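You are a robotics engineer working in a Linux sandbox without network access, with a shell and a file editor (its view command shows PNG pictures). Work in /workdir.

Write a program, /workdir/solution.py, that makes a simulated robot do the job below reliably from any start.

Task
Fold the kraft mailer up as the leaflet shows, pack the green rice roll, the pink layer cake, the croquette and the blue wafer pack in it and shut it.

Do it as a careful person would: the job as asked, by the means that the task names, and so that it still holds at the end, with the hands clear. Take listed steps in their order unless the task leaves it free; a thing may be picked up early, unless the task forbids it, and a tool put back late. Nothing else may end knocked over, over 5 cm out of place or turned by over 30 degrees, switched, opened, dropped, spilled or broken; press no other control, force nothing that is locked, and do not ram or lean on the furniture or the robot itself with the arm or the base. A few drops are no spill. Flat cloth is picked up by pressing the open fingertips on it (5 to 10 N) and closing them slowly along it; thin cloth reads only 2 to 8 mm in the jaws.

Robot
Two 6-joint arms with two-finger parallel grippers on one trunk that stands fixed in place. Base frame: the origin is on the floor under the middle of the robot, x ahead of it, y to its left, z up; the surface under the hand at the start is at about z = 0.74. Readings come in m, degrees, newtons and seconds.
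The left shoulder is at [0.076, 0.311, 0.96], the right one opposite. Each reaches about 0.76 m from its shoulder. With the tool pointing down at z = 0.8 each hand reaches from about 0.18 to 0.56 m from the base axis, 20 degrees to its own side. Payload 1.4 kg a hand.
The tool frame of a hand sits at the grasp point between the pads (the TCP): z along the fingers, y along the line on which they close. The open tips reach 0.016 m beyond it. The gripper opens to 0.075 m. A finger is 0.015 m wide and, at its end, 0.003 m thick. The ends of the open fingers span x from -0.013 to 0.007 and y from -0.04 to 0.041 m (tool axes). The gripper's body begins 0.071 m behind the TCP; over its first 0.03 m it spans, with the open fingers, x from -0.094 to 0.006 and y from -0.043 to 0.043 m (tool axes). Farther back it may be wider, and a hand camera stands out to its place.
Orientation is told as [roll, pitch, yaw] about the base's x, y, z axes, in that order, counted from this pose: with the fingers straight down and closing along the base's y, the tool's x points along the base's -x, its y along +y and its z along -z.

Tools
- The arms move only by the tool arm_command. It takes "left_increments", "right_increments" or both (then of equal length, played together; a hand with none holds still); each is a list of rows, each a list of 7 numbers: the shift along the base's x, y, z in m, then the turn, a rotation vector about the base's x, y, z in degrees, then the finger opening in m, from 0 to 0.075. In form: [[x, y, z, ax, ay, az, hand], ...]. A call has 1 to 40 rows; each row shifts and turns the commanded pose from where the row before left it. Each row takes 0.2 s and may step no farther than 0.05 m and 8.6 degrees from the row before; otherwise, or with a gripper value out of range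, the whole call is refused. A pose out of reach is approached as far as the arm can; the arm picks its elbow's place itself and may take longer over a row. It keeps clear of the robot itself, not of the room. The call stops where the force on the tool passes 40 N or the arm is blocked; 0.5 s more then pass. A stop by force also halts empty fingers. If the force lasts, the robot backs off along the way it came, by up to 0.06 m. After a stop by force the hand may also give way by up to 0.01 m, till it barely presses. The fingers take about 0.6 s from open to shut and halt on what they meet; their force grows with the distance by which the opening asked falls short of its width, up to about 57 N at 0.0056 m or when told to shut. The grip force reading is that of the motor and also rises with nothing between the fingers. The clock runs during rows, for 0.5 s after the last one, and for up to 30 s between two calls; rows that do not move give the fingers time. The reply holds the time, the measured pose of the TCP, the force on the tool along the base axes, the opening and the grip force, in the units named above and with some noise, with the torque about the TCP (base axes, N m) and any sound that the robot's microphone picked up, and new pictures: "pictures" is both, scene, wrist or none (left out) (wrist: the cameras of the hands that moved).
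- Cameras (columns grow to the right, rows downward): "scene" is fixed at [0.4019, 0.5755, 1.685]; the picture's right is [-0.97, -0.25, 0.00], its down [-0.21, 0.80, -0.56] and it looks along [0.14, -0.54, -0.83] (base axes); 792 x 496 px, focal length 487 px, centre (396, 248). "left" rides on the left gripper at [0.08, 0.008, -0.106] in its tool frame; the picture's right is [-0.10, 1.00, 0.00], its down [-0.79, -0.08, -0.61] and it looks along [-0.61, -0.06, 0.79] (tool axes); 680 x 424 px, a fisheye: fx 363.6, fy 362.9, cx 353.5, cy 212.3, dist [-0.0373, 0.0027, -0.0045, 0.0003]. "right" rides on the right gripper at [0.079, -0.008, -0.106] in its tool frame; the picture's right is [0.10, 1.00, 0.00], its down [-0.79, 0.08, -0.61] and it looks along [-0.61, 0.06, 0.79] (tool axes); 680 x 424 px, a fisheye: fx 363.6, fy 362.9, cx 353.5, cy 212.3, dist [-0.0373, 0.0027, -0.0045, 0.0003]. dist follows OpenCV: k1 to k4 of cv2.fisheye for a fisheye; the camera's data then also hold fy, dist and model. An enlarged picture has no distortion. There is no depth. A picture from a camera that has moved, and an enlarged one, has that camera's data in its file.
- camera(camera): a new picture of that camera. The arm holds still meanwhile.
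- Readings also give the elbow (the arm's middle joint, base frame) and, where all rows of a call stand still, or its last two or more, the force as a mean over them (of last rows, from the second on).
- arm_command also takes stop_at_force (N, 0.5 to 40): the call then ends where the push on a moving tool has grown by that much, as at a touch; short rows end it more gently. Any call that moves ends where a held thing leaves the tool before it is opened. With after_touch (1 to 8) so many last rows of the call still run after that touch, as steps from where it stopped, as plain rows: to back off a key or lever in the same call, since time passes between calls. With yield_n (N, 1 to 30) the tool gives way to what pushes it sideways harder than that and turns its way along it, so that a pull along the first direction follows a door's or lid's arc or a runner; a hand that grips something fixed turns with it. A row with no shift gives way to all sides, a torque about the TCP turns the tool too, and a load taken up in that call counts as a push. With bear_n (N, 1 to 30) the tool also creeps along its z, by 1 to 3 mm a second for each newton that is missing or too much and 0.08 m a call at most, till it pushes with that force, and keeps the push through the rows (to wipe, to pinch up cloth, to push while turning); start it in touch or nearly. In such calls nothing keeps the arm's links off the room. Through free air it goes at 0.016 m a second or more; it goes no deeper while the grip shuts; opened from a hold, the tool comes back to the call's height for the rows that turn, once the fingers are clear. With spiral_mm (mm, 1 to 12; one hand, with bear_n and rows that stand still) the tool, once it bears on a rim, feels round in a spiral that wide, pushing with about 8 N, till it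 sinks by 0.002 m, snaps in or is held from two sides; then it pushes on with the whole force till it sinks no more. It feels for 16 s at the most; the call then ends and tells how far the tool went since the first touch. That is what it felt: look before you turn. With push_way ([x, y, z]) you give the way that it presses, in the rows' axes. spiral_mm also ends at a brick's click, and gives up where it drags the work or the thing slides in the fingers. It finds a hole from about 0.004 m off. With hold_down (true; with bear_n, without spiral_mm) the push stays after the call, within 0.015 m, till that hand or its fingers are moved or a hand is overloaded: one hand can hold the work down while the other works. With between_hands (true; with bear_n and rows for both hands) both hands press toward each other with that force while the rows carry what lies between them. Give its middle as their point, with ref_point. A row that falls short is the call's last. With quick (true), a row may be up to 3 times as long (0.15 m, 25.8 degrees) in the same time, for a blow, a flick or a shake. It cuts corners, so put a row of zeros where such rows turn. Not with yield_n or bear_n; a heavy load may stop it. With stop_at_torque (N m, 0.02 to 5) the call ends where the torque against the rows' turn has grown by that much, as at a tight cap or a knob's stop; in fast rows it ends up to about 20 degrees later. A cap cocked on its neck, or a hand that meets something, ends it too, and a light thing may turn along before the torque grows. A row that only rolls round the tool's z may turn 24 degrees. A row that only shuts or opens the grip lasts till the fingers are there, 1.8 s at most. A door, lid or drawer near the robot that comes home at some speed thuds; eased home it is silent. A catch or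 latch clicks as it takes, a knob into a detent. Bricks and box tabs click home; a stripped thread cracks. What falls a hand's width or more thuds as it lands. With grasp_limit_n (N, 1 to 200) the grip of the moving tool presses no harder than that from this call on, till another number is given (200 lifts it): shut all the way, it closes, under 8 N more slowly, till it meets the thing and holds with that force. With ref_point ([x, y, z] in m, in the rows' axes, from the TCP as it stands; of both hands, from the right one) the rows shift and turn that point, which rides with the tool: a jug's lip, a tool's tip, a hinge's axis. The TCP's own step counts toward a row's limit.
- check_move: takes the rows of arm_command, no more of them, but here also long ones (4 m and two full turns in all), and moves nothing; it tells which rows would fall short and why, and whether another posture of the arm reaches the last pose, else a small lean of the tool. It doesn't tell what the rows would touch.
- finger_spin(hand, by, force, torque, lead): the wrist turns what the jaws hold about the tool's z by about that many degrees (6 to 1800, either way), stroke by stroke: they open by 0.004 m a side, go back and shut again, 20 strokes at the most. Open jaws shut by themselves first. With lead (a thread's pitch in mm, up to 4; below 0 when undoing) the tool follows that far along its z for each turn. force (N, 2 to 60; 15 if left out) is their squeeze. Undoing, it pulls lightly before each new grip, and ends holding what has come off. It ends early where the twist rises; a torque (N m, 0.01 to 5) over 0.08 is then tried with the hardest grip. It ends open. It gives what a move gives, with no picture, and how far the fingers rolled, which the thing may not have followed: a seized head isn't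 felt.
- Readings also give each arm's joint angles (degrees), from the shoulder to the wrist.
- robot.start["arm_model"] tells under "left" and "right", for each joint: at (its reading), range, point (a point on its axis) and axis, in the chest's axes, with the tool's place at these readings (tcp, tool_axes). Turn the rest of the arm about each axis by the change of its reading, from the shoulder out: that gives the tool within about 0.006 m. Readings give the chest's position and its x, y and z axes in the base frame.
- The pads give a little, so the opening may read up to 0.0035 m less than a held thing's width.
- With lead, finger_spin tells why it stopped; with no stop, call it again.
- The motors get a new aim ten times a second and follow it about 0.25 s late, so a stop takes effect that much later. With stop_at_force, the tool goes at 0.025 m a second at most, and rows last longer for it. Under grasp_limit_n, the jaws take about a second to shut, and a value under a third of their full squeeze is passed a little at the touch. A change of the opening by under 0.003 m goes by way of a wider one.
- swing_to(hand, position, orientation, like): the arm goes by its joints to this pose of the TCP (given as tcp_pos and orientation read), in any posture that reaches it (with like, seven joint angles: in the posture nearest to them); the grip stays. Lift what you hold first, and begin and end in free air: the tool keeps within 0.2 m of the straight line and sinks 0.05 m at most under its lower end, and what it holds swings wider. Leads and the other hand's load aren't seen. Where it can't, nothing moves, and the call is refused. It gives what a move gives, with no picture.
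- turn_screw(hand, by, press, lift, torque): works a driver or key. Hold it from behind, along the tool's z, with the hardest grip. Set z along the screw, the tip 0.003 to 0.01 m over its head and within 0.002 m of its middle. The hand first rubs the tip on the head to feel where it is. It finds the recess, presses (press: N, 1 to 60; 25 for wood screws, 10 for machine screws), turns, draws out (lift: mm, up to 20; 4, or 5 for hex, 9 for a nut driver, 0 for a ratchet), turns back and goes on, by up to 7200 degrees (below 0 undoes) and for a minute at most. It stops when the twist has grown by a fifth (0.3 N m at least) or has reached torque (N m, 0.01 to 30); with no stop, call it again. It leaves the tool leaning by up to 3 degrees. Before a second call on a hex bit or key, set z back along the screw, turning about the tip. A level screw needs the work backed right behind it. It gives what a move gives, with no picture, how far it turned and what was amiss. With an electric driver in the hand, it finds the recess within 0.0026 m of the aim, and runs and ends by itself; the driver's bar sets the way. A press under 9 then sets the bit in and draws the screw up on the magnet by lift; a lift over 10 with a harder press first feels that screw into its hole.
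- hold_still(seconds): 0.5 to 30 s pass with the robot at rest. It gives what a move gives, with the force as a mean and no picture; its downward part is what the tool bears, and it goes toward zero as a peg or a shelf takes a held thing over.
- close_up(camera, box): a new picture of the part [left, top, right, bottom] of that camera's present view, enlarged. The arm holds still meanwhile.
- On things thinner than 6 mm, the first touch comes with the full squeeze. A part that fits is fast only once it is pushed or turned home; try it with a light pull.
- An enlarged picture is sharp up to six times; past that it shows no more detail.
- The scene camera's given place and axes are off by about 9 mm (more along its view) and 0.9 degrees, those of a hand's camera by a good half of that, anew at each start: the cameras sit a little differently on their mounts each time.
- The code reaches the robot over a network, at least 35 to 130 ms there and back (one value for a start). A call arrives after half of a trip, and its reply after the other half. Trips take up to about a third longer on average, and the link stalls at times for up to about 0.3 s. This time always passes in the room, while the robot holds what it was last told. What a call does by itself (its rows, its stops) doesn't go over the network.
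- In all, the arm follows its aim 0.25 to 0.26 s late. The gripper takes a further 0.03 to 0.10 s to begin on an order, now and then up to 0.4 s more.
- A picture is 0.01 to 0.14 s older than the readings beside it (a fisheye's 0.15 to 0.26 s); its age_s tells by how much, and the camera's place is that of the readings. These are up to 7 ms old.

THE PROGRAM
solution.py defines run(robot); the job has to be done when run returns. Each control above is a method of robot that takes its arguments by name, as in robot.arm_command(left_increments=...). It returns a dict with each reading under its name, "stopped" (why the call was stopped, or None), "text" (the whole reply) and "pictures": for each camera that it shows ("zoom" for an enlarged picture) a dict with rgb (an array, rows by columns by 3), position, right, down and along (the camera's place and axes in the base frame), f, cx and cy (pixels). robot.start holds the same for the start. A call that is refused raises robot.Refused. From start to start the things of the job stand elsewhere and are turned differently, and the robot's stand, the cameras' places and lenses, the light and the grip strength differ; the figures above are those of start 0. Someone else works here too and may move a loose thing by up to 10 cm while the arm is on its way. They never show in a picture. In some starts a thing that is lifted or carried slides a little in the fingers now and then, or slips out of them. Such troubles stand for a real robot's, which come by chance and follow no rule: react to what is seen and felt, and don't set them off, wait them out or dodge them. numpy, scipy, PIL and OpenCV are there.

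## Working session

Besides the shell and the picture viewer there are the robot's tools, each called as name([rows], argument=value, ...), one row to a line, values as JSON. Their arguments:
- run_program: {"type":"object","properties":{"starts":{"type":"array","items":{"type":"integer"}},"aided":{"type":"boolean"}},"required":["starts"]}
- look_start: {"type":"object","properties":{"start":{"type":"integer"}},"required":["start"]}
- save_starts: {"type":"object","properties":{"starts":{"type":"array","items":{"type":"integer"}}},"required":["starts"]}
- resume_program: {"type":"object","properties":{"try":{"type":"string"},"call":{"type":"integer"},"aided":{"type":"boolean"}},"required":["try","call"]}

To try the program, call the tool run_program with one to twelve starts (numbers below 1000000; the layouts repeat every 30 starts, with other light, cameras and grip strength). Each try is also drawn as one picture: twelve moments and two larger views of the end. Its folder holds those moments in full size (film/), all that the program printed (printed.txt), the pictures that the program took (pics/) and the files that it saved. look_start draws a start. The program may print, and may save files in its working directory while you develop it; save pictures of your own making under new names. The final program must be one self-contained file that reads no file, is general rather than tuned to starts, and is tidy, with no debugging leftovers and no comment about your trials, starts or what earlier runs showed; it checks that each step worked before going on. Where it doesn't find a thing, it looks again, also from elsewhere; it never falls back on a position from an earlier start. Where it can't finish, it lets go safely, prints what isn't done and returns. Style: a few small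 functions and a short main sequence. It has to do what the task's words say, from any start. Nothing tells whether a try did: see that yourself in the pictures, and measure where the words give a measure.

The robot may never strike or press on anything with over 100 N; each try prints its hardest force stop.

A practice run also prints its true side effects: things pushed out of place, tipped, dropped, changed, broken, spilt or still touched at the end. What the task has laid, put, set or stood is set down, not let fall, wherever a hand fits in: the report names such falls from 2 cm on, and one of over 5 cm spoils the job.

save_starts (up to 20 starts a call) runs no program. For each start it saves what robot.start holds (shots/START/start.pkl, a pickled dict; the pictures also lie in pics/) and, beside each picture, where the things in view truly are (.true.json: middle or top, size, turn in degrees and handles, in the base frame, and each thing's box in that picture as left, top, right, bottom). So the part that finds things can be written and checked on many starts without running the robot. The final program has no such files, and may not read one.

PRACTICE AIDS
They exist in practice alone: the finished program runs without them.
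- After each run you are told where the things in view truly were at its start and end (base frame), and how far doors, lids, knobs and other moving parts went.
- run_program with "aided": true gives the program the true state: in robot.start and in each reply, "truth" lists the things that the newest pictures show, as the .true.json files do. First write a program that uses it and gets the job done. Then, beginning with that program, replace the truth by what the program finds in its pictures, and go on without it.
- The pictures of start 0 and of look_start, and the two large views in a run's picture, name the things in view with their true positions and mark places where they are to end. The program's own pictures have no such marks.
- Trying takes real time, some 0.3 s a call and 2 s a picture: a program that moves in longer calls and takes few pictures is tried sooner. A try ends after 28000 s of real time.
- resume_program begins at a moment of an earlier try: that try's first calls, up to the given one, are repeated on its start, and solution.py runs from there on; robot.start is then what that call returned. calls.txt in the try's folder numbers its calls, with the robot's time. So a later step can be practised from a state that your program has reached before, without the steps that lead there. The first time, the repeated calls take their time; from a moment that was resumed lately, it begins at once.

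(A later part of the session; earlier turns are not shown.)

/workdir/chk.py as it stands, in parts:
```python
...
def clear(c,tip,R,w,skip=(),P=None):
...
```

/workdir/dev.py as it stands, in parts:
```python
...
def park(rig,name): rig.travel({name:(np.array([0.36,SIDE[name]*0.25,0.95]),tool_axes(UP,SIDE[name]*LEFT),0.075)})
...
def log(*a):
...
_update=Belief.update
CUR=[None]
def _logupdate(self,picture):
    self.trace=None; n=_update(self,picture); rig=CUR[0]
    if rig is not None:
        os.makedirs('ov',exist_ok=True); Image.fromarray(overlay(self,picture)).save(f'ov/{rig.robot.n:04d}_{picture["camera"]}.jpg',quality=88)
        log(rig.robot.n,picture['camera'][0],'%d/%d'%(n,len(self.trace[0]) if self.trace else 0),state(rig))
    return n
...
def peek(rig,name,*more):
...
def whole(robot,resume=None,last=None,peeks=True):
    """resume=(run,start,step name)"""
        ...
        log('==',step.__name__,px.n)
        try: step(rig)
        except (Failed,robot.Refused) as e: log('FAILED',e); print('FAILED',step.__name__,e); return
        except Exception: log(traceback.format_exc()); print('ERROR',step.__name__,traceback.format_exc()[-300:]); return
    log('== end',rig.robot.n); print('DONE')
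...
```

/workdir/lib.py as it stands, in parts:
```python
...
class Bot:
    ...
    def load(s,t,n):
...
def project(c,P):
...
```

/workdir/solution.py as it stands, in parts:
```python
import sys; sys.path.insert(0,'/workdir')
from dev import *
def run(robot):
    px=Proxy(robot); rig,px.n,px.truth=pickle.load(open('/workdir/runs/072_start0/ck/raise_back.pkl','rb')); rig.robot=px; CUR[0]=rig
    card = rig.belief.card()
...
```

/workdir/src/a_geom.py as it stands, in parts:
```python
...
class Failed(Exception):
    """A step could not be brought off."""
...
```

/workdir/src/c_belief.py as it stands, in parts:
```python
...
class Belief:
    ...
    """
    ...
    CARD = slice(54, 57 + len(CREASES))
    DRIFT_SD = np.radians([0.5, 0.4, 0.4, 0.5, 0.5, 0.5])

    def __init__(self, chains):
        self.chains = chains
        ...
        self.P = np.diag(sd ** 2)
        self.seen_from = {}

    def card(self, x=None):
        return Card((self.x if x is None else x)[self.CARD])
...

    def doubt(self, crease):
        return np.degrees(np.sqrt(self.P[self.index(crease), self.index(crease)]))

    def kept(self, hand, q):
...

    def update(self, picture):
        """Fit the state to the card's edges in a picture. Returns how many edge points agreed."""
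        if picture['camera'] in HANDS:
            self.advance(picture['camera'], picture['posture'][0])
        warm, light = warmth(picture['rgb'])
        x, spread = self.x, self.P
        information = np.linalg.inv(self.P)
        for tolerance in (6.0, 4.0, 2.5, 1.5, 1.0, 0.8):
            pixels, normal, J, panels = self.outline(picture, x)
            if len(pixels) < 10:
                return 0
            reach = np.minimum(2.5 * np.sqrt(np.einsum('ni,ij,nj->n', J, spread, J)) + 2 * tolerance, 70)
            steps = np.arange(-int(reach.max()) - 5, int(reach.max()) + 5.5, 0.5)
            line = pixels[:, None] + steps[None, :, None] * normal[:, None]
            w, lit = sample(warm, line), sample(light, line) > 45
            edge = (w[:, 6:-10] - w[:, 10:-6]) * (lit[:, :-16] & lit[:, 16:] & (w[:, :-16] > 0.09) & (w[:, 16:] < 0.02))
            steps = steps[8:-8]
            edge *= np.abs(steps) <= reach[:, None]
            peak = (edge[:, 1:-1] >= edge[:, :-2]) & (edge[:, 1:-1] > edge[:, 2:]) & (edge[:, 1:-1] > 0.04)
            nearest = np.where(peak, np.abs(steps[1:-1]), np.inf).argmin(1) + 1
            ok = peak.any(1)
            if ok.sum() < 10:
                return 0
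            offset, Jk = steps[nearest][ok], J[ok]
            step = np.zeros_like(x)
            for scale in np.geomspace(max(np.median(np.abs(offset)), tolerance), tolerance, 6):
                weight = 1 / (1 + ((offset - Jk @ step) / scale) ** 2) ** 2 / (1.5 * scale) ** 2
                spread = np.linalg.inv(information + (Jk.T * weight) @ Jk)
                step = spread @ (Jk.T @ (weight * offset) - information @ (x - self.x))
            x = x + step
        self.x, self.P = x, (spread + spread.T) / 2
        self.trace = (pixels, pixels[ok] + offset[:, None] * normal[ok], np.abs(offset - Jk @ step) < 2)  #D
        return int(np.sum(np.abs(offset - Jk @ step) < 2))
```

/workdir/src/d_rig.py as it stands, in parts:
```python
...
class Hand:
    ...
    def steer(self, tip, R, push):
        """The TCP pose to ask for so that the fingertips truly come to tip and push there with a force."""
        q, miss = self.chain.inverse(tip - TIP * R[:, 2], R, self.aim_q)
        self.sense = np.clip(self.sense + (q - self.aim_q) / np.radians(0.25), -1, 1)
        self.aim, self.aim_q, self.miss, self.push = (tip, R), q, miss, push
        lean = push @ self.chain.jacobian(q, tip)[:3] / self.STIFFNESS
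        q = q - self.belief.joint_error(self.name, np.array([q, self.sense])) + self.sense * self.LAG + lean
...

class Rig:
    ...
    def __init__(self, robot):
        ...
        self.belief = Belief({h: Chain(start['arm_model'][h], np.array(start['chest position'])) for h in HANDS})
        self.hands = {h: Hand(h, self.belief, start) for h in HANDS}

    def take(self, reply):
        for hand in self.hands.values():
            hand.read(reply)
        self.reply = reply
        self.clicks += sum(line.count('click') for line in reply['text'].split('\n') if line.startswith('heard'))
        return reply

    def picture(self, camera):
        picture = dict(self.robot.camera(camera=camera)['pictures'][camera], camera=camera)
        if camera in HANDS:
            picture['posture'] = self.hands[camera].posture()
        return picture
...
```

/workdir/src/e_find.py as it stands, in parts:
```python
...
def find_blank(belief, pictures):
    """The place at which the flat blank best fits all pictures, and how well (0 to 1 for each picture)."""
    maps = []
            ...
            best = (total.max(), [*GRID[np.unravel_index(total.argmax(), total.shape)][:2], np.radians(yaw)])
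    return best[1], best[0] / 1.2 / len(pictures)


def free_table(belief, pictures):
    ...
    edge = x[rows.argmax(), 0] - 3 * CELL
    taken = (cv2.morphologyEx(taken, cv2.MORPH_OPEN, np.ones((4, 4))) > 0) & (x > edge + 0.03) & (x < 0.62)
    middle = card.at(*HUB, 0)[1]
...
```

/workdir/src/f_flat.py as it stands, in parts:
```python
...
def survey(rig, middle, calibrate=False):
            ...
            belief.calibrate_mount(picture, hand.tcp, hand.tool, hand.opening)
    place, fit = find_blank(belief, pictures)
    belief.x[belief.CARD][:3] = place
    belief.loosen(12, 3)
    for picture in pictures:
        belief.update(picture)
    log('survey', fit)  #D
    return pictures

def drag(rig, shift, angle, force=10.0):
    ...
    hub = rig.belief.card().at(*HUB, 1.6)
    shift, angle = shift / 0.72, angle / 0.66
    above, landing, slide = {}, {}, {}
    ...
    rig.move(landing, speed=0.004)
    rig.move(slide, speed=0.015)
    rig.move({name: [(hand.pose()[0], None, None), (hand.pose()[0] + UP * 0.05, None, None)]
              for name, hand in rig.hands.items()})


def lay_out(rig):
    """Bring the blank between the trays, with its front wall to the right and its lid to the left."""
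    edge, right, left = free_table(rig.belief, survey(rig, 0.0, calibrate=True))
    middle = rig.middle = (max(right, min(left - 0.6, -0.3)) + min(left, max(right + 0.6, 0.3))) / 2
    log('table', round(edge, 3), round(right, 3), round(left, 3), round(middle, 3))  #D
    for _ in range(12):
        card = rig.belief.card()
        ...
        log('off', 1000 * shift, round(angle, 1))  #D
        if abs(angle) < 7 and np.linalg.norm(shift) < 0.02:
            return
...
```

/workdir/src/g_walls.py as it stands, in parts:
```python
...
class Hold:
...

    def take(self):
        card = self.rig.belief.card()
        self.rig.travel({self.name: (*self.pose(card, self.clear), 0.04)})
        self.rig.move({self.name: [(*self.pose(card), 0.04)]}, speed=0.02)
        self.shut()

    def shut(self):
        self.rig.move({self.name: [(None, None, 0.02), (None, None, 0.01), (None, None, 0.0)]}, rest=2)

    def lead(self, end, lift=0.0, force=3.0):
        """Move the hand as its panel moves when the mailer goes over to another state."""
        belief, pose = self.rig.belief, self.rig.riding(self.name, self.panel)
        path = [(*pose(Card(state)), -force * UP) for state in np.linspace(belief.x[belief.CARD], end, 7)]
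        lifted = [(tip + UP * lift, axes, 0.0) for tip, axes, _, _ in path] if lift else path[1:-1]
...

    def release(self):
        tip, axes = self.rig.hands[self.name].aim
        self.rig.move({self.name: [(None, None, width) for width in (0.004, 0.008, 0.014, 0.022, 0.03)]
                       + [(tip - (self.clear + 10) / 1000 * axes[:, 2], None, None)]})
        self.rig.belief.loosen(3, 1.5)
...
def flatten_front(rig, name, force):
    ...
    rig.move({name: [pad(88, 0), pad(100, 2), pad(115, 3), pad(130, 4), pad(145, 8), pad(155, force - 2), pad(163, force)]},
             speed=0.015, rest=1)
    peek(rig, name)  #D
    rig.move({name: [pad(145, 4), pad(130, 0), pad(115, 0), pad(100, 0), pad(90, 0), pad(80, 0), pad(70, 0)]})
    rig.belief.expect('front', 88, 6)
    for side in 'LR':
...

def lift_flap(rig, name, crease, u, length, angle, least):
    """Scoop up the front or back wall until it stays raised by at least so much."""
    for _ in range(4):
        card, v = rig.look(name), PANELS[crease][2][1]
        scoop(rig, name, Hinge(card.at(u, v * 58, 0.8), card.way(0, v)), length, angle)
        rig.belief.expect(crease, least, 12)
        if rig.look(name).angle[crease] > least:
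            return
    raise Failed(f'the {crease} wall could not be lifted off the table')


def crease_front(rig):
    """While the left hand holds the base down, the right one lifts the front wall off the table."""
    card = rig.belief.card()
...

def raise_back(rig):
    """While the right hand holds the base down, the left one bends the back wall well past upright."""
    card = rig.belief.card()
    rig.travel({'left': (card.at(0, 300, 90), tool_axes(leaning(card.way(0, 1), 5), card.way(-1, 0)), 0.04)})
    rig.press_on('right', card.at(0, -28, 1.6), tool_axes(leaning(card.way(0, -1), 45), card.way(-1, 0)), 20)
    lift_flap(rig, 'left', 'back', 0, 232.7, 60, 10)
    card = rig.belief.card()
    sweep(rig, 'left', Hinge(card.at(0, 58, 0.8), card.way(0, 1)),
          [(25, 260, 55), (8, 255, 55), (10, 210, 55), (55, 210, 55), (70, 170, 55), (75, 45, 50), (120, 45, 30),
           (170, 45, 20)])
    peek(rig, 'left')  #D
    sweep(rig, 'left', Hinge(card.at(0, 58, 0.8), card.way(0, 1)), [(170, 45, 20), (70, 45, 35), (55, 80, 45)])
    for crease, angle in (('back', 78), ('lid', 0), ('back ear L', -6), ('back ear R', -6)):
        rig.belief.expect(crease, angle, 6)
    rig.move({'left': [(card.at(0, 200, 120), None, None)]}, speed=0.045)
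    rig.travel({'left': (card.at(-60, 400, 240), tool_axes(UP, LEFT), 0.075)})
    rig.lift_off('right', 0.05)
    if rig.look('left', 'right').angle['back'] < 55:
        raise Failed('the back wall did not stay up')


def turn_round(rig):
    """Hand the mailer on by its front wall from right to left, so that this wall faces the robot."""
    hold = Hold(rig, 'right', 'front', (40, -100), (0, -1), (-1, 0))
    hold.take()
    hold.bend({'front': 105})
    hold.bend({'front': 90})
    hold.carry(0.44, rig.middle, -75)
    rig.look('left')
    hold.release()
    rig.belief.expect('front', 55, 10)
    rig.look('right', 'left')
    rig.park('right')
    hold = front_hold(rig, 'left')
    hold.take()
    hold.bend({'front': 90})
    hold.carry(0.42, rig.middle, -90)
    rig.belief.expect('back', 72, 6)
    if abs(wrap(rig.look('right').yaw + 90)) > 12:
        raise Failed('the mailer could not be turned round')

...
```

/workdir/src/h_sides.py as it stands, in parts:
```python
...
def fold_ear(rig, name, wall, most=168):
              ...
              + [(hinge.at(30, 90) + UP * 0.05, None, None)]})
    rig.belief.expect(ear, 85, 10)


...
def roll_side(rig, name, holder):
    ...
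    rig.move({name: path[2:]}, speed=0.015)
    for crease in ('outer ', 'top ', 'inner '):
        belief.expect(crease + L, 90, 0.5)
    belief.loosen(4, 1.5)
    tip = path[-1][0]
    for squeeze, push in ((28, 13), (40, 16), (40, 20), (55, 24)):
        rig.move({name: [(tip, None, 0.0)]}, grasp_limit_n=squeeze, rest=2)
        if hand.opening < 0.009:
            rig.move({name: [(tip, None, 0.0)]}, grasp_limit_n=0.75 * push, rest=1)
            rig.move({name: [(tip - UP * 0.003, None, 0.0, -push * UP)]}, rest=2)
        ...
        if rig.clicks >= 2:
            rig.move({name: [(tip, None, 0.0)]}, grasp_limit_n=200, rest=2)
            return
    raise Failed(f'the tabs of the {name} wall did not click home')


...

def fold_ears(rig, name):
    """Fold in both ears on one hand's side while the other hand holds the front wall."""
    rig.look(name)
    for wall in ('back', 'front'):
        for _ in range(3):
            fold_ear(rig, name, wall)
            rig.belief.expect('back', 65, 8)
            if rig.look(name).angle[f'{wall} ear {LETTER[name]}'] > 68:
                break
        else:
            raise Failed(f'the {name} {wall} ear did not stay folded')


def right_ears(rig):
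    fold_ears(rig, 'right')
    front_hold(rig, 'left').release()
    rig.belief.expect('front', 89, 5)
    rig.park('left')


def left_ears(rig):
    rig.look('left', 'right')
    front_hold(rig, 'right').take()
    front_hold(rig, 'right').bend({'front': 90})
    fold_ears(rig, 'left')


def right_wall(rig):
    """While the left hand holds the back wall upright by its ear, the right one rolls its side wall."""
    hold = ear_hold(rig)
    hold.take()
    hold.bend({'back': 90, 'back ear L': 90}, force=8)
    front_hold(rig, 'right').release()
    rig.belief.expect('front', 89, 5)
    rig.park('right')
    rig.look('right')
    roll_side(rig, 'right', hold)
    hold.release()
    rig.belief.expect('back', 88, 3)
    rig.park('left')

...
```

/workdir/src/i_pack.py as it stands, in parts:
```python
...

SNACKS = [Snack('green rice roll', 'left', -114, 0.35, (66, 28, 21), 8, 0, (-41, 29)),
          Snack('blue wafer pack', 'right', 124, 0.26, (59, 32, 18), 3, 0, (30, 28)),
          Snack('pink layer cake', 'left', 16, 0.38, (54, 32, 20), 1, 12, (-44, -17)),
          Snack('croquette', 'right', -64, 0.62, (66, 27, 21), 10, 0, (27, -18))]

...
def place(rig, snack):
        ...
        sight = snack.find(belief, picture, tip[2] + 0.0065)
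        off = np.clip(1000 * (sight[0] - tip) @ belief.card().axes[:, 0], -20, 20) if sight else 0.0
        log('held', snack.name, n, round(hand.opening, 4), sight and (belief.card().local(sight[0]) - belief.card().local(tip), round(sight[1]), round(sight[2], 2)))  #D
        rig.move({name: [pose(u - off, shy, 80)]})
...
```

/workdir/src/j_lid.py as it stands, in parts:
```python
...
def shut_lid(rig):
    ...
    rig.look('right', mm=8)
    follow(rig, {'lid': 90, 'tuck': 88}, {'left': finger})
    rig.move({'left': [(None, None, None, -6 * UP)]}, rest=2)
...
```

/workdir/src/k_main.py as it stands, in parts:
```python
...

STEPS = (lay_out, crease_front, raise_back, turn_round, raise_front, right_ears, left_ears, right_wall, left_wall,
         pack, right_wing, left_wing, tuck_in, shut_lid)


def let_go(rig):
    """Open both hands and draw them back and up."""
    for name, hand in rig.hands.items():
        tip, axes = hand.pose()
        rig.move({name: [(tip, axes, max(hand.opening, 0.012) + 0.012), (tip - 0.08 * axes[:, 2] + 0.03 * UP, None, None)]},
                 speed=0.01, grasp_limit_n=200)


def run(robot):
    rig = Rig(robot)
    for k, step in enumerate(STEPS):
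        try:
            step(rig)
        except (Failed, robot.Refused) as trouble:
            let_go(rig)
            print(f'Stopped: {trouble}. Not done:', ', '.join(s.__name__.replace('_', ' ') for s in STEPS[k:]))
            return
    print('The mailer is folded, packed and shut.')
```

```bash
cd /workdir; cat > /tmp/a.py <<'EOF'
import pickle,numpy as np,glob
T={}
for f in sorted(glob.glob('runs/072_start3/rec/03[0-6]*.pkl')):
    r=pickle.load(open(f,'rb'))
    if r.get('pictures') and r.get('truth'):
        d={t['name']:t for t in r['truth']}
        m=d.get('kraft mailer')
        if not m: continue
        y=np.radians(m['yaw']); R=np.array([[np.cos(y),-np.sin(y)],[np.sin(y),np.cos(y)]])
        print(f[-8:-4],{n.replace('kraft mailer ',''):(((np.array(t['centre'][:2])-m['centre'][:2])@R*1000).round().tolist(),round(1000*t['centre'][2]-740),t.get('now',t.get('yaw'))) for n,t in d.items() if any(k in n for k in('roll','wafer','cake','croq','wing'))})
print({k:v for k,v in d['kraft mailer'].items()})
EOF
python3 /tmp/a.py | cut -c1-330; cat runs/072_start3/printed.txt | tail -3
```

```text
0303 {'green rice roll': ([-46.0, 30.0], 12, 88.0), 'pink layer cake': ([-43.0, -19.0], 12, 88.0), 'croquette': ([32.0, -23.0], 106, -91.0), 'blue wafer pack': ([35.0, 28.0], 11, -91.0), 'right lid wing': ([107.0, 64.0], 121, 0.6)}
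0309 {'green rice roll': ([-46.0, 32.0], 12, 88.0), 'pink layer cake': ([-44.0, -17.0], 12, 88.0), 'croquette': ([36.0, -22.0], 12, -91.0), 'blue wafer pack': ([36.0, 29.0], 11, -91.0), 'right lid wing': ([107.0, 62.0], 121, 0.6)}
0311 {'green rice roll': ([-46.0, 32.0], 12, 88.0), 'pink layer cake': ([-44.0, -17.0], 12, 88.0), 'croquette': ([36.0, -22.0], 12, -91.0), 'blue wafer pack': ([36.0, 29.0], 11, -91.0), 'left lid wing': ([-106.0, 63.0], 121, 0.5), 'right lid wing': ([107.0, 62.0], 121, 0.6)}
0312 {'green rice roll': ([-46.0, 32.0], 12, 88.0), 'pink layer cake': ([-44.0, -17.0], 12, 88.0), 'croquette': ([36.0, -22.0], 12, -91.0), 'blue wafer pack': ([36.0, 29.0], 11, -91.0), 'left lid wing': ([-106.0, 63.0], 121, 0.5), 'right lid wing': ([107.0, 62.0], 121, 0.6)}
0316 {'green rice roll': ([-46.0, 31.0], 14, 88.0), 'pink layer cake': ([-44.0, -17.0], 13, 88.0), 'croquette': ([36.0, -21.0], 13, -91.0), 'blue wafer pack': ([34.0, 29.0], 12, -91.0), 'left lid wing': ([-107.0, 61.0], 123, 0.5), 'right lid wing': ([106.0, 63.0], 123, 0.6)}
0322 {'green rice roll': ([-45.0, 33.0], 13, 87.0), 'pink layer cake': ([-42.0, -16.0], 12, 88.0), 'croquette': ([38.0, -21.0], 13, -91.0), 'blue wafer pack': ([36.0, 31.0], 11, -92.0), 'right lid wing': ([60.0, 58.0], 121, 172.0), 'left lid wing': ([-107.0, 61.0], 121, 0.6)}
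0325 {'green rice roll': ([-45.0, 33.0], 13, 89.0), 'pink layer cake': ([-43.0, -17.0], 13, 90.0), 'croquette': ([38.0, -21.0], 13, -90.0), 'blue wafer pack': ([36.0, 30.0], 11, -90.0), 'right lid wing': ([61.0, 56.0], 122, 172.0), 'left lid wing': ([-76.0, 37.0], 122, 108.2)}
0329 {'green rice roll': ([-45.0, 34.0], 16, 86.0), 'pink layer cake': ([-42.0, -16.0], 15, 87.0), 'croquette': ([38.0, -21.0], 14, -93.0), 'blue wafer pack': ([36.0, 31.0], 12, -93.0), 'right lid wing': ([63.0, 19.0], 105, 172.0)}
0330 {'green rice roll': ([-45.0, 34.0], 16, 86.0), 'pink layer cake': ([-42.0, -16.0], 15, 87.0), 'croquette': ([38.0, -21.0], 14, -93.0), 'blue wafer pack': ([36.0, 31.0], 12, -93.0), 'right lid wing': ([63.0, 19.0], 105, 172.0)}
0345 {'green rice roll': ([-45.0, 33.0], 15, 86.0), 'pink layer cake': ([-43.0, -17.0], 14, 87.0), 'croquette': ([38.0, -20.0], 13, -93.0), 'blue wafer pack': ([35.0, 31.0], 12, -93.0), 'right lid wing': ([61.0, 16.0], 103, 172.0), 'left lid wing': ([-83.0, 1.0], 91, 87.9)}
0347 {'green rice roll': ([-45.0, 34.0], 14, 86.0), 'pink layer cake': ([-42.0, -16.0], 13, 87.0), 'croquette': ([38.0, -21.0], 13, -93.0), 'blue wafer pack': ([36.0, 31.0], 12, -93.0), 'right lid wing': ([61.0, 12.0], 98, 172.0), 'left lid wing': ([-83.0, 1.0], 84, 88.1)}
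0349 {'green rice roll': ([-45.0, 34.0], 15, 86.0), 'pink layer cake': ([-42.0, -16.0], 14, 87.0), 'croquette': ([38.0, -21.0], 13, -93.0), 'blue wafer pack': ([36.0, 31.0], 12, -93.0), 'right lid wing': ([62.0, 9.0], 94, 172.0), 'left lid wing': ([-83.0, -1.0], 79, 88.2)}
0351 {'green rice roll': ([-46.0, 33.0], 15, 87.0), 'pink layer cake': ([-42.0, -17.0], 14, 88.0), 'croquette': ([38.0, -21.0], 14, -92.0), 'blue wafer pack': ([35.0, 30.0], 13, -92.0), 'right lid wing': ([62.0, 6.0], 89, 172.0), 'left lid wing': ([-83.0, -4.0], 73, 88.4)}
0353 {'green rice roll': ([-45.0, 34.0], 15, 87.0), 'pink layer cake': ([-42.0, -15.0], 14, 88.0), 'croquette': ([38.0, -21.0], 13, -92.0), 'blue wafer pack': ([36.0, 30.0], 13, -92.0), 'right lid wing': ([62.0, 3.0], 81, 172.0), 'left lid wing': ([-83.0, -3.0], 64, 88.6)}
0356 {'green rice roll': ([-46.0, 34.0], 13, 86.0), 'pink layer cake': ([-43.0, -16.0], 13, 87.0), 'croquette': ([37.0, -21.0], 13, -93.0), 'blue wafer pack': ([35.0, 30.0], 11, -93.0), 'right lid wing': ([60.0, 3.0], 80, 172.0), 'left lid wing': ([-84.0, -3.0], 62, 88.6)}
0359 {'green rice roll': ([-46.0, 34.0], 12, 86.0), 'pink layer cake': ([-43.0, -16.0], 12, 87.0), 'croquette': ([38.0, -21.0], 12, -92.0), 'blue wafer pack': ([35.0, 31.0], 11, -93.0), 'right lid wing': ([66.0, -1.0], 67, 139.0), 'left lid wing': ([-84.0, -3.0], 59, 88.6)}
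0362 {'pink layer cake': ([-43.0, -16.0], 12, 87.0), 'left lid wing': ([-84.0, -3.0], 59, 88.6), 'right lid wing': ([78.0, -3.0], 59, 103.3)}
0367 {'pink layer cake': ([-43.0, -16.0], 12, 87.0), 'right lid wing': ([77.0, -2.0], 52, 105.0), 'left lid wing': ([-84.0, -2.0], 51, 88.8)}
0368 {'pink layer cake': ([-43.0, -16.0], 12, 87.0), 'right lid wing': ([77.0, -2.0], 52, 105.0), 'left lid wing': ([-84.0, -2.0], 51, 88.8)}
0369 {'pink layer cake': ([-43.0, -16.0], 12, 87.0), 'right lid wing': ([77.0, -2.0], 52, 105.0), 'left lid wing': ([-84.0, -2.0], 51, 88.8)}
{'name': 'kraft mailer', 'centre': [0.413, 0.085, 0.741], 'size': [0.183, 0.116, 0.002], 'yaw': -93.0, 'tilt': 0, 'foot_top_z': [0.74, 0.742]}
DONE
```

```bash
cd /workdir; python3 mont.py runs/072_start0 @ov/0061,@ov/0062,@ov/0071,@ov/0072,@ov/0122,@ov/0129 3 0.75; ls runs/072_start0/ov | head -50 | tr '\n' ' '
```

```text
runs/072_start0 ['0061_left', '0062_right', '0071_right', '0072_left', '0122_left', '0129_right']
0004_left.jpg 0004_right.jpg 0004_scene.jpg 0012_left.jpg 0012_right.jpg 0012_scene.jpg 0020_left.jpg 0020_right.jpg 0020_scene.jpg 0025_right.jpg 0033_right.jpg 0041_left.jpg 0047_left.jpg 0048_left.jpg 0054_left.jpg 0056_peek.jpg 0061_left.jpg 0062_right.jpg 0069_left.jpg 0071_right.jpg 0072_left.jpg 0079_right.jpg 0085_peek.jpg 0087_left.jpg 0093_right.jpg 0096_peek.jpg 0098_right.jpg 0101_peek.jpg 0103_right.jpg 0106_left.jpg 0107_right.jpg 0112_left.jpg 0115_peek.jpg 0117_left.jpg 0120_peek.jpg 0122_left.jpg 0129_right.jpg 0138_peek.jpg 0142_peek.jpg 0146_peek.jpg 0150_peek.jpg 
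```

View /workdir/tmp/v.png

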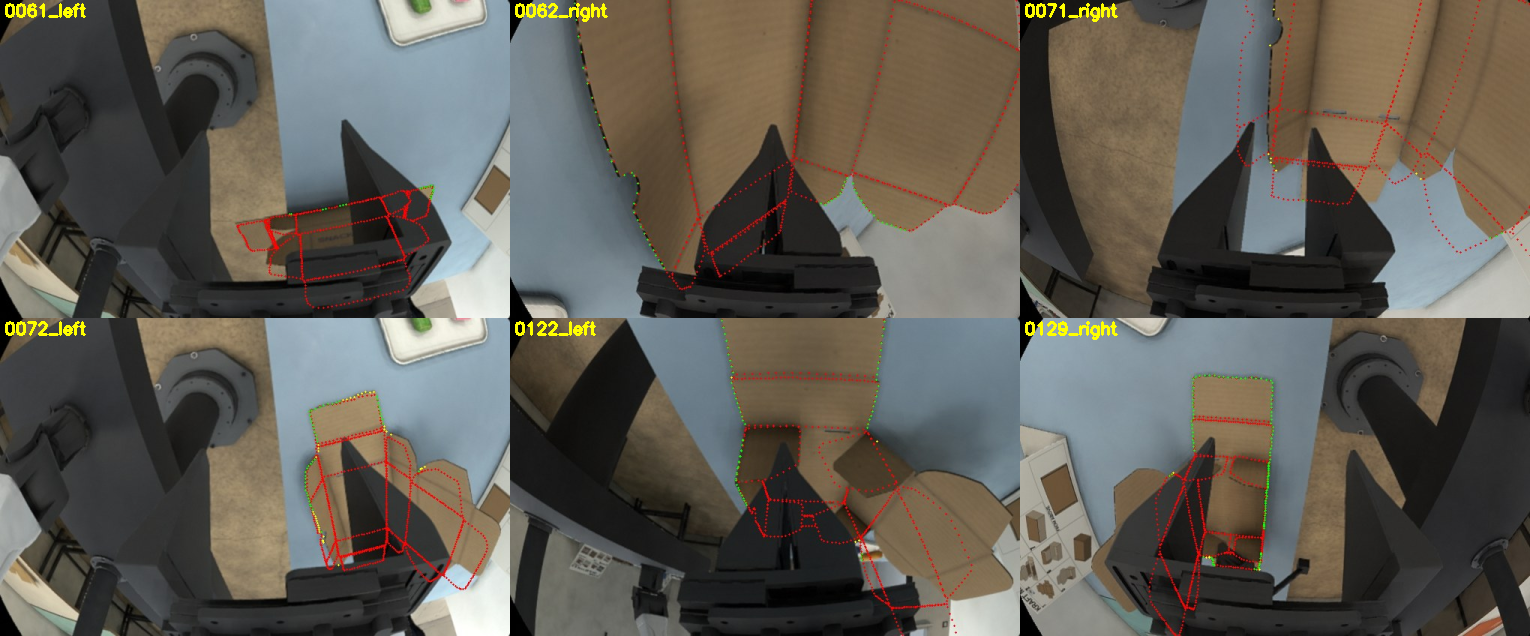

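```bash
cd /workdir; cp -r src tmp/src_072; python3 - <<'EOF'
import re
def sub(f,a,b,n=1):
    s=open(f).read(); assert s.count(a)>=1,(f,a); open(f,'w').write(s.replace(a,b) if n==0 else s.replace(a,b,n))
# --- belief
f='src/c_belief.py'
sub(f,"""        self.seen_from = {}
""","""        self.seen_from = {}
        self.table_edge = 0.1
""")
sub(f,'''    def update(self, picture):
        """Fit the state to the card's edges in a picture. Returns how many edge points agreed."""
        if picture['camera'] in HANDS:
            self.advance(picture['camera'], picture['posture'][0])
        warm, light = warmth(picture['rgb'])
        x, spread = self.x, self.P
''','''    def update(self, picture):
        """Fit the state to a picture, searching widely if the card is not where it was thought to be."""
        if picture['camera'] in HANDS:
            self.advance(picture['camera'], picture['posture'][0])
        warm, light = warmth(picture['rgb'])
        before = self.x, self.P
        self.fit_edges(picture, warm, light)
        jump = self.better_overlap(picture, warm, light)
        if jump is not None:
            state = self.x[self.CARD] + jump
            self.x, self.P = before[0].copy(), before[1].copy()
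            self.x[self.CARD] = state
            self.P[self.CARD, self.CARD] += np.diag(((jump != 0) * self.STRIDE / 4) ** 2)
            self.loosen(5, 2)
            self.fit_edges(picture, warm, light)

    def better_overlap(self, picture, warm, light):
        """A change of the mailer's state that makes it cover the kraft in the picture much better, or None."""
        cam, warm, light = self.camera(picture)[0], warm[2::4, 2::4], light[2::4, 2::4]
        x, y, _ = on_plane(cam, np.indices(warm.shape)[::-1].transpose(1, 2, 0) * 4 + 2.5, TABLE).transpose(2, 0, 1)
        kraft = (warm > 0.09) & (light > 45) & (np.abs(x - self.table_edge - 0.23) < 0.22) & (np.abs(y) < 0.6)
        votes = (kraft * 1.0 - ((warm < -0.01) & (light > 70))) / max(kraft.sum(), 600)

        def score(jump):
            pixels = np.round(project(cam, Card(self.x[self.CARD] + jump).rim()[0]) / 4 - 0.6).astype(np.int32)
            mask = np.zeros(warm.shape, np.uint8)
            for k in range(len(NAMES)):
                cv2.fillPoly(mask, [np.clip(pixels[RIM_PANEL == k], -500, 500)], 1)
            return votes[mask > 0].sum() - 0.004 * np.sqrt(np.abs(jump) / self.STRIDE).sum()

        jump = np.zeros_like(self.STRIDE)
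        first = best = score(jump)
        for scale in (1.0, 0.5, 0.25, 0.125) if first < 0.9 else ():
            steps = scale * np.vstack([np.diag(self.STRIDE), -np.diag(self.STRIDE)])
            for _ in range(8):
                scores = [score(jump + step) for step in steps]
                if max(scores) <= best:
                    break
                jump, best = jump + steps[np.argmax(scores)], max(scores)
        self.overlap = first, best, jump  #D
        return jump if best > first + 0.04 else None

    def fit_edges(self, picture, warm, light):
        """Fit the state to the edges between card and table near the expected outline."""
        x, spread = self.x, self.P
''')
sub(f,"""            if len(pixels) < 10:
                return 0""","""            if len(pixels) < 10:
                return""")
sub(f,"""            if ok.sum() < 10:
                return 0""","""            if ok.sum() < 10:
                return""")
sub(f,"""        return int(np.sum(np.abs(offset - Jk @ step) < 2))
""","")
sub(f,"""    DRIFT_SD = np.radians([0.5, 0.4, 0.4, 0.5, 0.5, 0.5])
""","""    DRIFT_SD = np.radians([0.5, 0.4, 0.4, 0.5, 0.5, 0.5])
    STRIDE = np.r_[0.03, 0.03, np.radians([12] + [30] * len(CREASES))]
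""")
# --- find
f='src/e_find.py'
sub(f,"(x > edge + 0.03) & (x < 0.62)","(x > edge + 0.03) & (x < min(edge + 0.4, 0.62))")
# --- rig
f='src/d_rig.py'
sub(f,"""        self.hands = {h: Hand(h, self.belief, start) for h in HANDS}
""","""        self.hands = {h: Hand(h, self.belief, start) for h in HANDS}
        self.holds = {}
        self.room = (-0.3, 0.3)

    def midway(self, half):
        \"\"\"The y nearest the robot's middle that has so much free table to each side, or the most that there is.\"\"\"
        right, left = self.room
        half = min(half, (left - right) / 2)
        return float(np.clip(0.0, right + half, left - half))

    def wait(self, seconds):
        self.take(self.robot.hold_still(seconds=seconds))
""")
sub(f,"        self.reply = reply\n","        self.reply = reply  #D\n")
sub(f,"""        self.aim, self.aim_q, self.miss, self.push = (tip, R), q, miss, push
""","""        self.aim, self.aim_q, self.push = (tip, R), q, push
        self.miss = self.chain.inverse(tip - TIP * R[:, 2], R, q)[1]  #D
""")
sub(f,"q, miss = self.chain.inverse(tip - TIP * R[:, 2], R, self.aim_q)\n","q = self.chain.inverse(tip - TIP * R[:, 2], R, self.aim_q)[0]\n")
# --- flat
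f='src/f_flat.py'
sub(f,"""    place, fit = find_blank(belief, pictures)
    belief.x[belief.CARD][:3] = place
""","""    belief.x[belief.CARD][:3] = find_blank(belief, pictures)
""")
sub(f,"    log('survey', fit)  #D\n","")
sub(f,"shift, angle = shift / 0.72, angle / 0.66","shift, angle = shift / 0.72, angle / 0.72 + np.clip(angle, -6, 6)")
sub(f,"""    edge, right, left = free_table(rig.belief, survey(rig, 0.0, calibrate=True))
    middle = rig.middle = (max(right, min(left - 0.6, -0.3)) + min(left, max(right + 0.6, 0.3))) / 2
    log('table', round(edge, 3), round(right, 3), round(left, 3), round(middle, 3))  #D
""","""    edge, *rig.room = free_table(rig.belief, survey(rig, 0.0, calibrate=True))
    rig.belief.table_edge, middle = edge, rig.midway(0.3)
    log('table', round(edge, 3), np.round(rig.room, 3).tolist(), round(middle, 3))  #D
""")
sub(f,"abs(angle) < 7 and","abs(angle) < 8 and")
f='src/e_find.py'
sub(f,'''best fits all pictures, and how well (0 to 1 for each picture)."""''','''best fits all pictures."""''')
sub(f,"    return best[1], best[0] / 1.2 / len(pictures)\n","    return best[1]\n")
EOF
grep -n "n = belief.update" src/*.py
```

```text
src/i_pack.py:145:        n = belief.update(picture)
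```

```bash
cd /workdir; cat > tmp/ed.py <<'EOF'
def sub(f,a,b,n=1):
    f='/workdir/'+f; s=open(f).read(); assert s.count(a)>=1,(f,a); open(f,'w').write(s.replace(a,b) if n==0 else s.replace(a,b,n))
def between(f,a,b,new):
    """replace from the start of a up to (not including) b"""
    f='/workdir/'+f; s=open(f).read(); i=s.index(a); j=s.index(b,i) if b else len(s); open(f,'w').write(s[:i]+new+s[j:])
EOF
python3 - <<'EOF'
import sys; sys.path.insert(0,'tmp')
from ed import *
f='src/c_belief.py'
sub(f,'''    def doubt(self, crease):
        return np.degrees(np.sqrt(self.P[self.index(crease), self.index(crease)]))
''','''    def doubt(self, crease, degrees):
        self.P[self.index(crease), self.index(crease)] += np.radians(degrees) ** 2
''')
f='src/g_walls.py'
sub(f,'''    def take(self):
        card = self.rig.belief.card()
        self.rig.travel({self.name: (*self.pose(card, self.clear), 0.04)})
        self.rig.move({self.name: [(*self.pose(card), 0.04)]}, speed=0.02)
        self.shut()

    def shut(self):
        self.rig.move({self.name: [(None, None, 0.02), (None, None, 0.01), (None, None, 0.0)]}, rest=2)
''','''    def take(self):
        """Pinch the panel, unless the hand has it already."""
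        if self.rig.holds.get(self.name) != self.panel:
            card = self.rig.belief.card()
            self.rig.travel({self.name: (*self.pose(card, self.clear), 0.04)})
            self.rig.move({self.name: [(*self.pose(card), 0.04)]}, speed=0.02)
            self.shut()
        return self

    def shut(self):
        self.rig.move({self.name: [(None, None, 0.02), (None, None, 0.01), (None, None, 0.0)]}, rest=2)
        self.rig.holds[self.name] = self.panel
''')
sub(f,'''    def release(self):
        tip, axes = self.rig.hands[self.name].aim
''','''    def release(self):
        tip, axes = self.rig.hands[self.name].aim
        self.rig.holds[self.name] = None
''')
sub(f,'''             speed=0.015, rest=1)
    peek(rig, name)  #D
''','''             speed=0.015)
    rig.wait(8)
    peek(rig, name)  #D
''')
sub(f,"rig.belief.expect('front', 88, 6)","rig.belief.expect('front', 90, 6)")
between(f,"def lift_flap","def crease_front",'''def lift_flap(rig, name, crease, u, length, angle, least):
    """Scoop up the front or back wall until it stays raised by at least so much."""
    card, v = rig.look(name), PANELS[crease][2][1]
    for _ in range(4):
        if card.angle[crease] < least:
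            scoop(rig, name, Hinge(card.at(u, v * 58, 0.8), card.way(0, v)), length, angle)
            rig.belief.expect(crease, least, 12)
            card = rig.look(name)
    if card.angle[crease] < least:
        raise Failed(f'the {crease} wall could not be lifted off the table')


''')
between(f,"def raise_back",None,'''def raise_back(rig):
    """While the right hand holds the base down, the left one bends the back wall over until it will stay upright."""
    card = rig.belief.card()
    rig.travel({'left': (card.at(0, 300, 90), tool_axes(leaning(card.way(0, 1), 5), card.way(-1, 0)), 0.04)})
    rig.press_on('right', card.at(0, -28, 1.6), tool_axes(leaning(card.way(0, -1), 45), card.way(-1, 0)), 20)
    lift_flap(rig, 'left', 'back', 0, 232.7, 60, 9)
    card = rig.belief.card()
    hinge, now = Hinge(card.at(0, 58, 0.8), card.way(0, 1)), card.angle['back']
    under = max(8, now - 8)
    sweep(rig, 'left', hinge, [(now + 13, 260, 55), (under, 255, 55), (under + 2, 210, 55), (max(under, 55), 210, 55),
                               (70, 170, 55), (75, 45, 50), (120, 45, 30), (170, 45, 20)])
    rig.wait(12)
    peek(rig, 'left')  #D
    sweep(rig, 'left', hinge, [(170, 45, 20), (70, 45, 35), (55, 80, 45)])
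    for crease, angle in (('back', 85), ('lid', 0), ('back ear L', -6), ('back ear R', -6)):
        rig.belief.expect(crease, angle, 6)
    rig.move({'left': [(card.at(0, 200, 120), None, None)]}, speed=0.045)
    rig.travel({'left': (card.at(-60, 290, 240), tool_axes(UP, LEFT), 0.075)})
    rig.lift_off('right', 0.05)
    if rig.look('left', 'right').angle['back'] < 70:
        raise Failed('the back wall did not stay up')


def turn_round(rig):
    """Hand the mailer on by its front wall from right to left, so that this wall faces the robot."""
    y = rig.midway(0.27)
    if rig.belief.card().yaw > -60:
        hold = Hold(rig, 'right', 'front', (40, -100), (0, -1), (-1, 0)).take()
        hold.bend({'front': 105})
        hold.bend({'front': 90})
        hold.carry(0.44, y, -75)
        rig.look('left')
        hold.bend({'front': 60})
        hold.release()
        rig.belief.expect('front', 55, 8)
        rig.park('right')
        if rig.look('right', 'left', mm=6).yaw > -60:
            raise Failed('the mailer could not be turned round')
    hold = front_hold(rig, 'left').take()
    hold.bend({'front': 90})
    hold.carry(0.42, y, -90)
    card = rig.look('right')
    if abs(card.yaw + 90) > 10 or np.linalg.norm(card.origin[:2] - [0.42, y]) > 0.03:
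        raise Failed('the mailer could not be turned round')


def raise_front(rig):
    """Bend the front wall so far that it stands upright by itself; the left hand then holds it again."""
    hold = front_hold(rig, 'left').take()
    hold.bend({'front': 90})
    card = rig.belief.card()
    rig.press_on('right', card.at(60, 18, 1.6), tool_axes(slanted(card, 'right', 30, 0), card.way(1, 0)), 15)
    for force in (15, 19, 23):
        flatten_front(rig, 'left', force)
        card = rig.look('left')
        rig.move({'left': [(*hold.pose(card), 0.04)]})
        hold.shut()
        hold.bend({'front': 90})
        if card.angle['front'] > 86:
            break
    rig.lift_off('right')
    rig.park('right')
    if card.angle['front'] < 80:
        raise Failed('the front wall did not stay up')
''')
sub('src/f_flat.py',"        if abs(angle) < 8 and np.linalg.norm(shift) < 0.02:\n","        if abs(angle) < 8 and np.linalg.norm(shift) < 0.02:\n            rig.belief.x[rig.belief.CARD][2] = -np.radians(angle)\n")
f='src/h_sides.py'
sub(f,'''    rig.belief.expect(ear, 85, 10)
''','''    rig.belief.expect(ear, 86, 8)
    rig.belief.doubt('back', 5)
''')
sub(f,'''    for crease in ('outer ', 'top ', 'inner '):
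        belief.expect(crease + L, 90, 0.5)
    belief.loosen(4, 1.5)
    tip = path[-1][0]
''','''    belief.loosen(4, 1.5)
    tip = path[-1][0]
''')
sub(f,'''        if hand.opening < 0.009:
''','''        if hand.opening < 0.0035:
            raise Failed(f'the fingers did not catch the {name} wall')
        for crease in ('outer ', 'top ', 'inner '):
            belief.expect(crease + L, 90, 0.5)
        if hand.opening < 0.009:
''')
sub(f,'''grasp_limit_n=200, rest=2)
            return
''','''grasp_limit_n=200, rest=2)
            rig.holds[name] = 'outer ' + L
            return
''')
between(f,"def fold_ears",None,'''def fold_ears(rig, name):
    """Fold in both ears on one hand's side while the other hand holds the front wall."""
    card = rig.look(name)
    for wall in ('back', 'front'):
        ear = f'{wall} ear {LETTER[name]}'
        for _ in range(3):
            if card.angle[ear] < 70:
                fold_ear(rig, name, wall)
                card = rig.look(name)
        if card.angle[ear] < 70:
            raise Failed(f'the {name} {wall} ear did not stay folded')


def right_ears(rig):
    hold = front_hold(rig, 'left').take()
    fold_ears(rig, 'right')
    hold.release()
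    rig.belief.expect('front', 90, 4)
    rig.park('left')


def left_ears(rig):
    rig.look('left', 'right')
    front_hold(rig, 'right').take().bend({'front': 90})
    fold_ears(rig, 'left')


def right_wall(rig):
    """While the left hand holds the back wall upright by its ear, the right one rolls its side wall."""
    front = front_hold(rig, 'right').take()
    hold = ear_hold(rig).take()
    hold.bend({'back': 90, 'back ear L': 90}, force=8)
    front.release()
    rig.belief.expect('front', 90, 4)
    rig.park('right')
    if rig.look('right').angle['back'] < 82:
        raise Failed('the back wall could not be held upright')
    roll_side(rig, 'right', hold)
    hold.release()
    rig.belief.expect('back', 89, 2)
    rig.park('left')


def left_wall(rig):
    """While the right hand holds the finished side wall, the left one rolls the other."""
    hold = side_hold(rig, 'right').take()
    rig.look('left')
    roll_side(rig, 'left', hold)
    side_hold(rig, 'left').release()
    rig.park('left')


def centre_box(rig):
    """Set the box where both hands reach into it."""
    hold, y = side_hold(rig, 'right').take(), rig.midway(0.17)
    hold.carry(0.435, y, -90)
    hold.release()
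    rig.park(*HANDS)
    card = rig.look(*HANDS, 'scene', mm=5)
    if abs(card.yaw + 90) > 10 or np.linalg.norm(card.origin[:2] - [0.435, y]) > 0.03:
        raise Failed('the box could not be set in place')
''')
f='src/i_pack.py'
sub(f,"(-41, 29)","(-42, 29)"); sub(f,"(30, 28)","(25, 28)"); sub(f,"(-44, -17)","(-45, -17)"); sub(f,"(27, -18)","(22, -18)")
sub(f,"        n = belief.update(picture)\n","        belief.update(picture)\n")
sub(f,"        off = np.clip(1000 * (sight[0] - tip) @ belief.card().axes[:, 0], -20, 20) if sight else 0.0\n","        off = 1000 * (sight[0] - tip) @ belief.card().axes[:, 0] + 4 * -SIDE[name] if sight else 0.0\n        off = np.clip(off - np.clip(off, -2, 2), -20, 20)\n")
sub(f,"log('held', snack.name, n, ","log('held', snack.name, ")
f='src/j_lid.py'
between(f,"    follow(rig, {'lid': 90, 'tuck': 88}",None,'''    press_lid(rig)


def press_lid(rig):
    """The left fingertips push the lid down onto the walls and hold it there a while."""
    card = rig.belief.card()
    finger = fingertip('lid', (-15, 195, -2), tool_axes(slanted(card, 'left', 20, 0), card.way(-1, 0)), 3)
    follow(rig, {'lid': 90, 'tuck': 88}, {'left': finger})
    rig.move({'left': [(None, None, None, -8 * UP)]})
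    rig.wait(6)
    peek(rig, 'left')  #D
    rig.lift_off('left')
    rig.park('left')
    rig.belief.expect('lid', 87, 6)
    if rig.look(*HANDS, 'scene').angle['lid'] < 86:
        raise Failed('the lid did not stay shut')
''')
f='src/k_main.py'
sub(f,"left_wall,\n         pack,","left_wall,\n         centre_box, pack,")
between(f,"def let_go",None,'''def let_go(rig):
    """Open both hands, draw them back and up, and see how the mailer stands."""
    for name, hand in rig.hands.items():
        tip, axes = hand.pose()
        rig.move({name: [(tip, axes, max(hand.opening, 0.012) + 0.012), (tip - 0.08 * axes[:, 2] + 0.03 * UP, None, None)]},
                 speed=0.01, grasp_limit_n=200)
    rig.holds.clear()
    rig.park(*HANDS)
    for crease in CREASES:
        rig.belief.doubt(crease, 4)
    rig.look(*HANDS, 'scene', mm=8)


def attempt(rig, step):
    """Do a step, letting go and starting it afresh if it goes wrong. Returns what was wrong in the end, or None."""
    for _ in range(3):
        try:
            return step(rig)
        except (Failed, rig.robot.Refused) as error:
            trouble = error
            log('RETRY', step.__name__, error)  #D
            let_go(rig)
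    return trouble


def run(robot):
    rig = Rig(robot)
    for k, step in enumerate(STEPS):
        trouble = attempt(rig, step)
        if trouble:
            print(f'Stopped: {trouble}. Not done:', ', '.join(s.__name__.replace('_', ' ') for s in STEPS[k:]))
            return
    print('The mailer is folded, packed and shut.')
''')
f='dev.py'
sub(f,'''    self.trace=None; n=_update(self,picture); rig=CUR[0]
    if rig is not None:
''','''    self.trace=None; rig=CUR[0]
    if rig is not None:
        os.makedirs('bp',exist_ok=True); pickle.dump((self,picture,rig.robot.seen),open(f'bp/{rig.robot.n:04d}_{picture["camera"]}.pkl','wb'))
    _update(self,picture); n=int(self.trace[2].sum()) if self.trace else 0
    if rig is not None:
        a,b,j=self.overlap; ov='%.2f'%a+('>%.2f'%b if b>a+0.015 else '')+(' JUMP '+str({k:round(v) for k,v in zip(['x','y','yaw']+CREASES,j*([1000]*2+[57.3]*17)) if v}) if b>a+0.04 else '')
''')
sub(f,"len(self.trace[0]) if self.trace else 0),state(rig))","len(self.trace[0]) if self.trace else 0),ov,state(rig))")
sub(f,'''        try: step(rig)
        except (Failed,robot.Refused) as e: log('FAILED',e); print('FAILED',step.__name__,e); return
''','''        try:
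            e=attempt(rig,step)
            if e: log('FAILED',e); print('FAILED',step.__name__,e); return
''')
open('solution.py','w').write("import sys; sys.path.insert(0,'/workdir')\nfrom dev import *\ndef run(robot): whole(robot)\n")
EOF
python3 - <<'EOF'
import sys; sys.path.insert(0,'/workdir')
from dev import *
import time
rig,n,tr=pickle.load(open('runs/072_start0/ck/right_wall.pkl','rb'))
b=rig.belief; b.table_edge=0.312
r=pickle.load(open('runs/072_start0/rec/0122.pkl','rb')); p=dict(r['pictures']['left'],camera='left',posture=rig.hands['left'].posture())
t=time.time(); b.loosen(2,1); b.update(p); print(time.time()-t,b.overlap, {k:round(v) for k,v in b.card().angle.items() if abs(v)>2})
EOF
```

```text
0.5682384967803955 (np.float64(0.869874715261959), np.float64(0.9749088838268791), array([ 0. , -0. ,  0. ,  0. , -0.5,  0.1,  0. ,  0. ,  0. ,  0. ,  0. ,  0. ,  0. ,  0. ,  0. ,  0. ,  0. ,  0. ,  0.1])) {'front': 91, 'back': 42, 'front ear L': 80, 'back ear L': 85, 'top L': -2, 'front ear R': 82, 'back ear R': 85}
```

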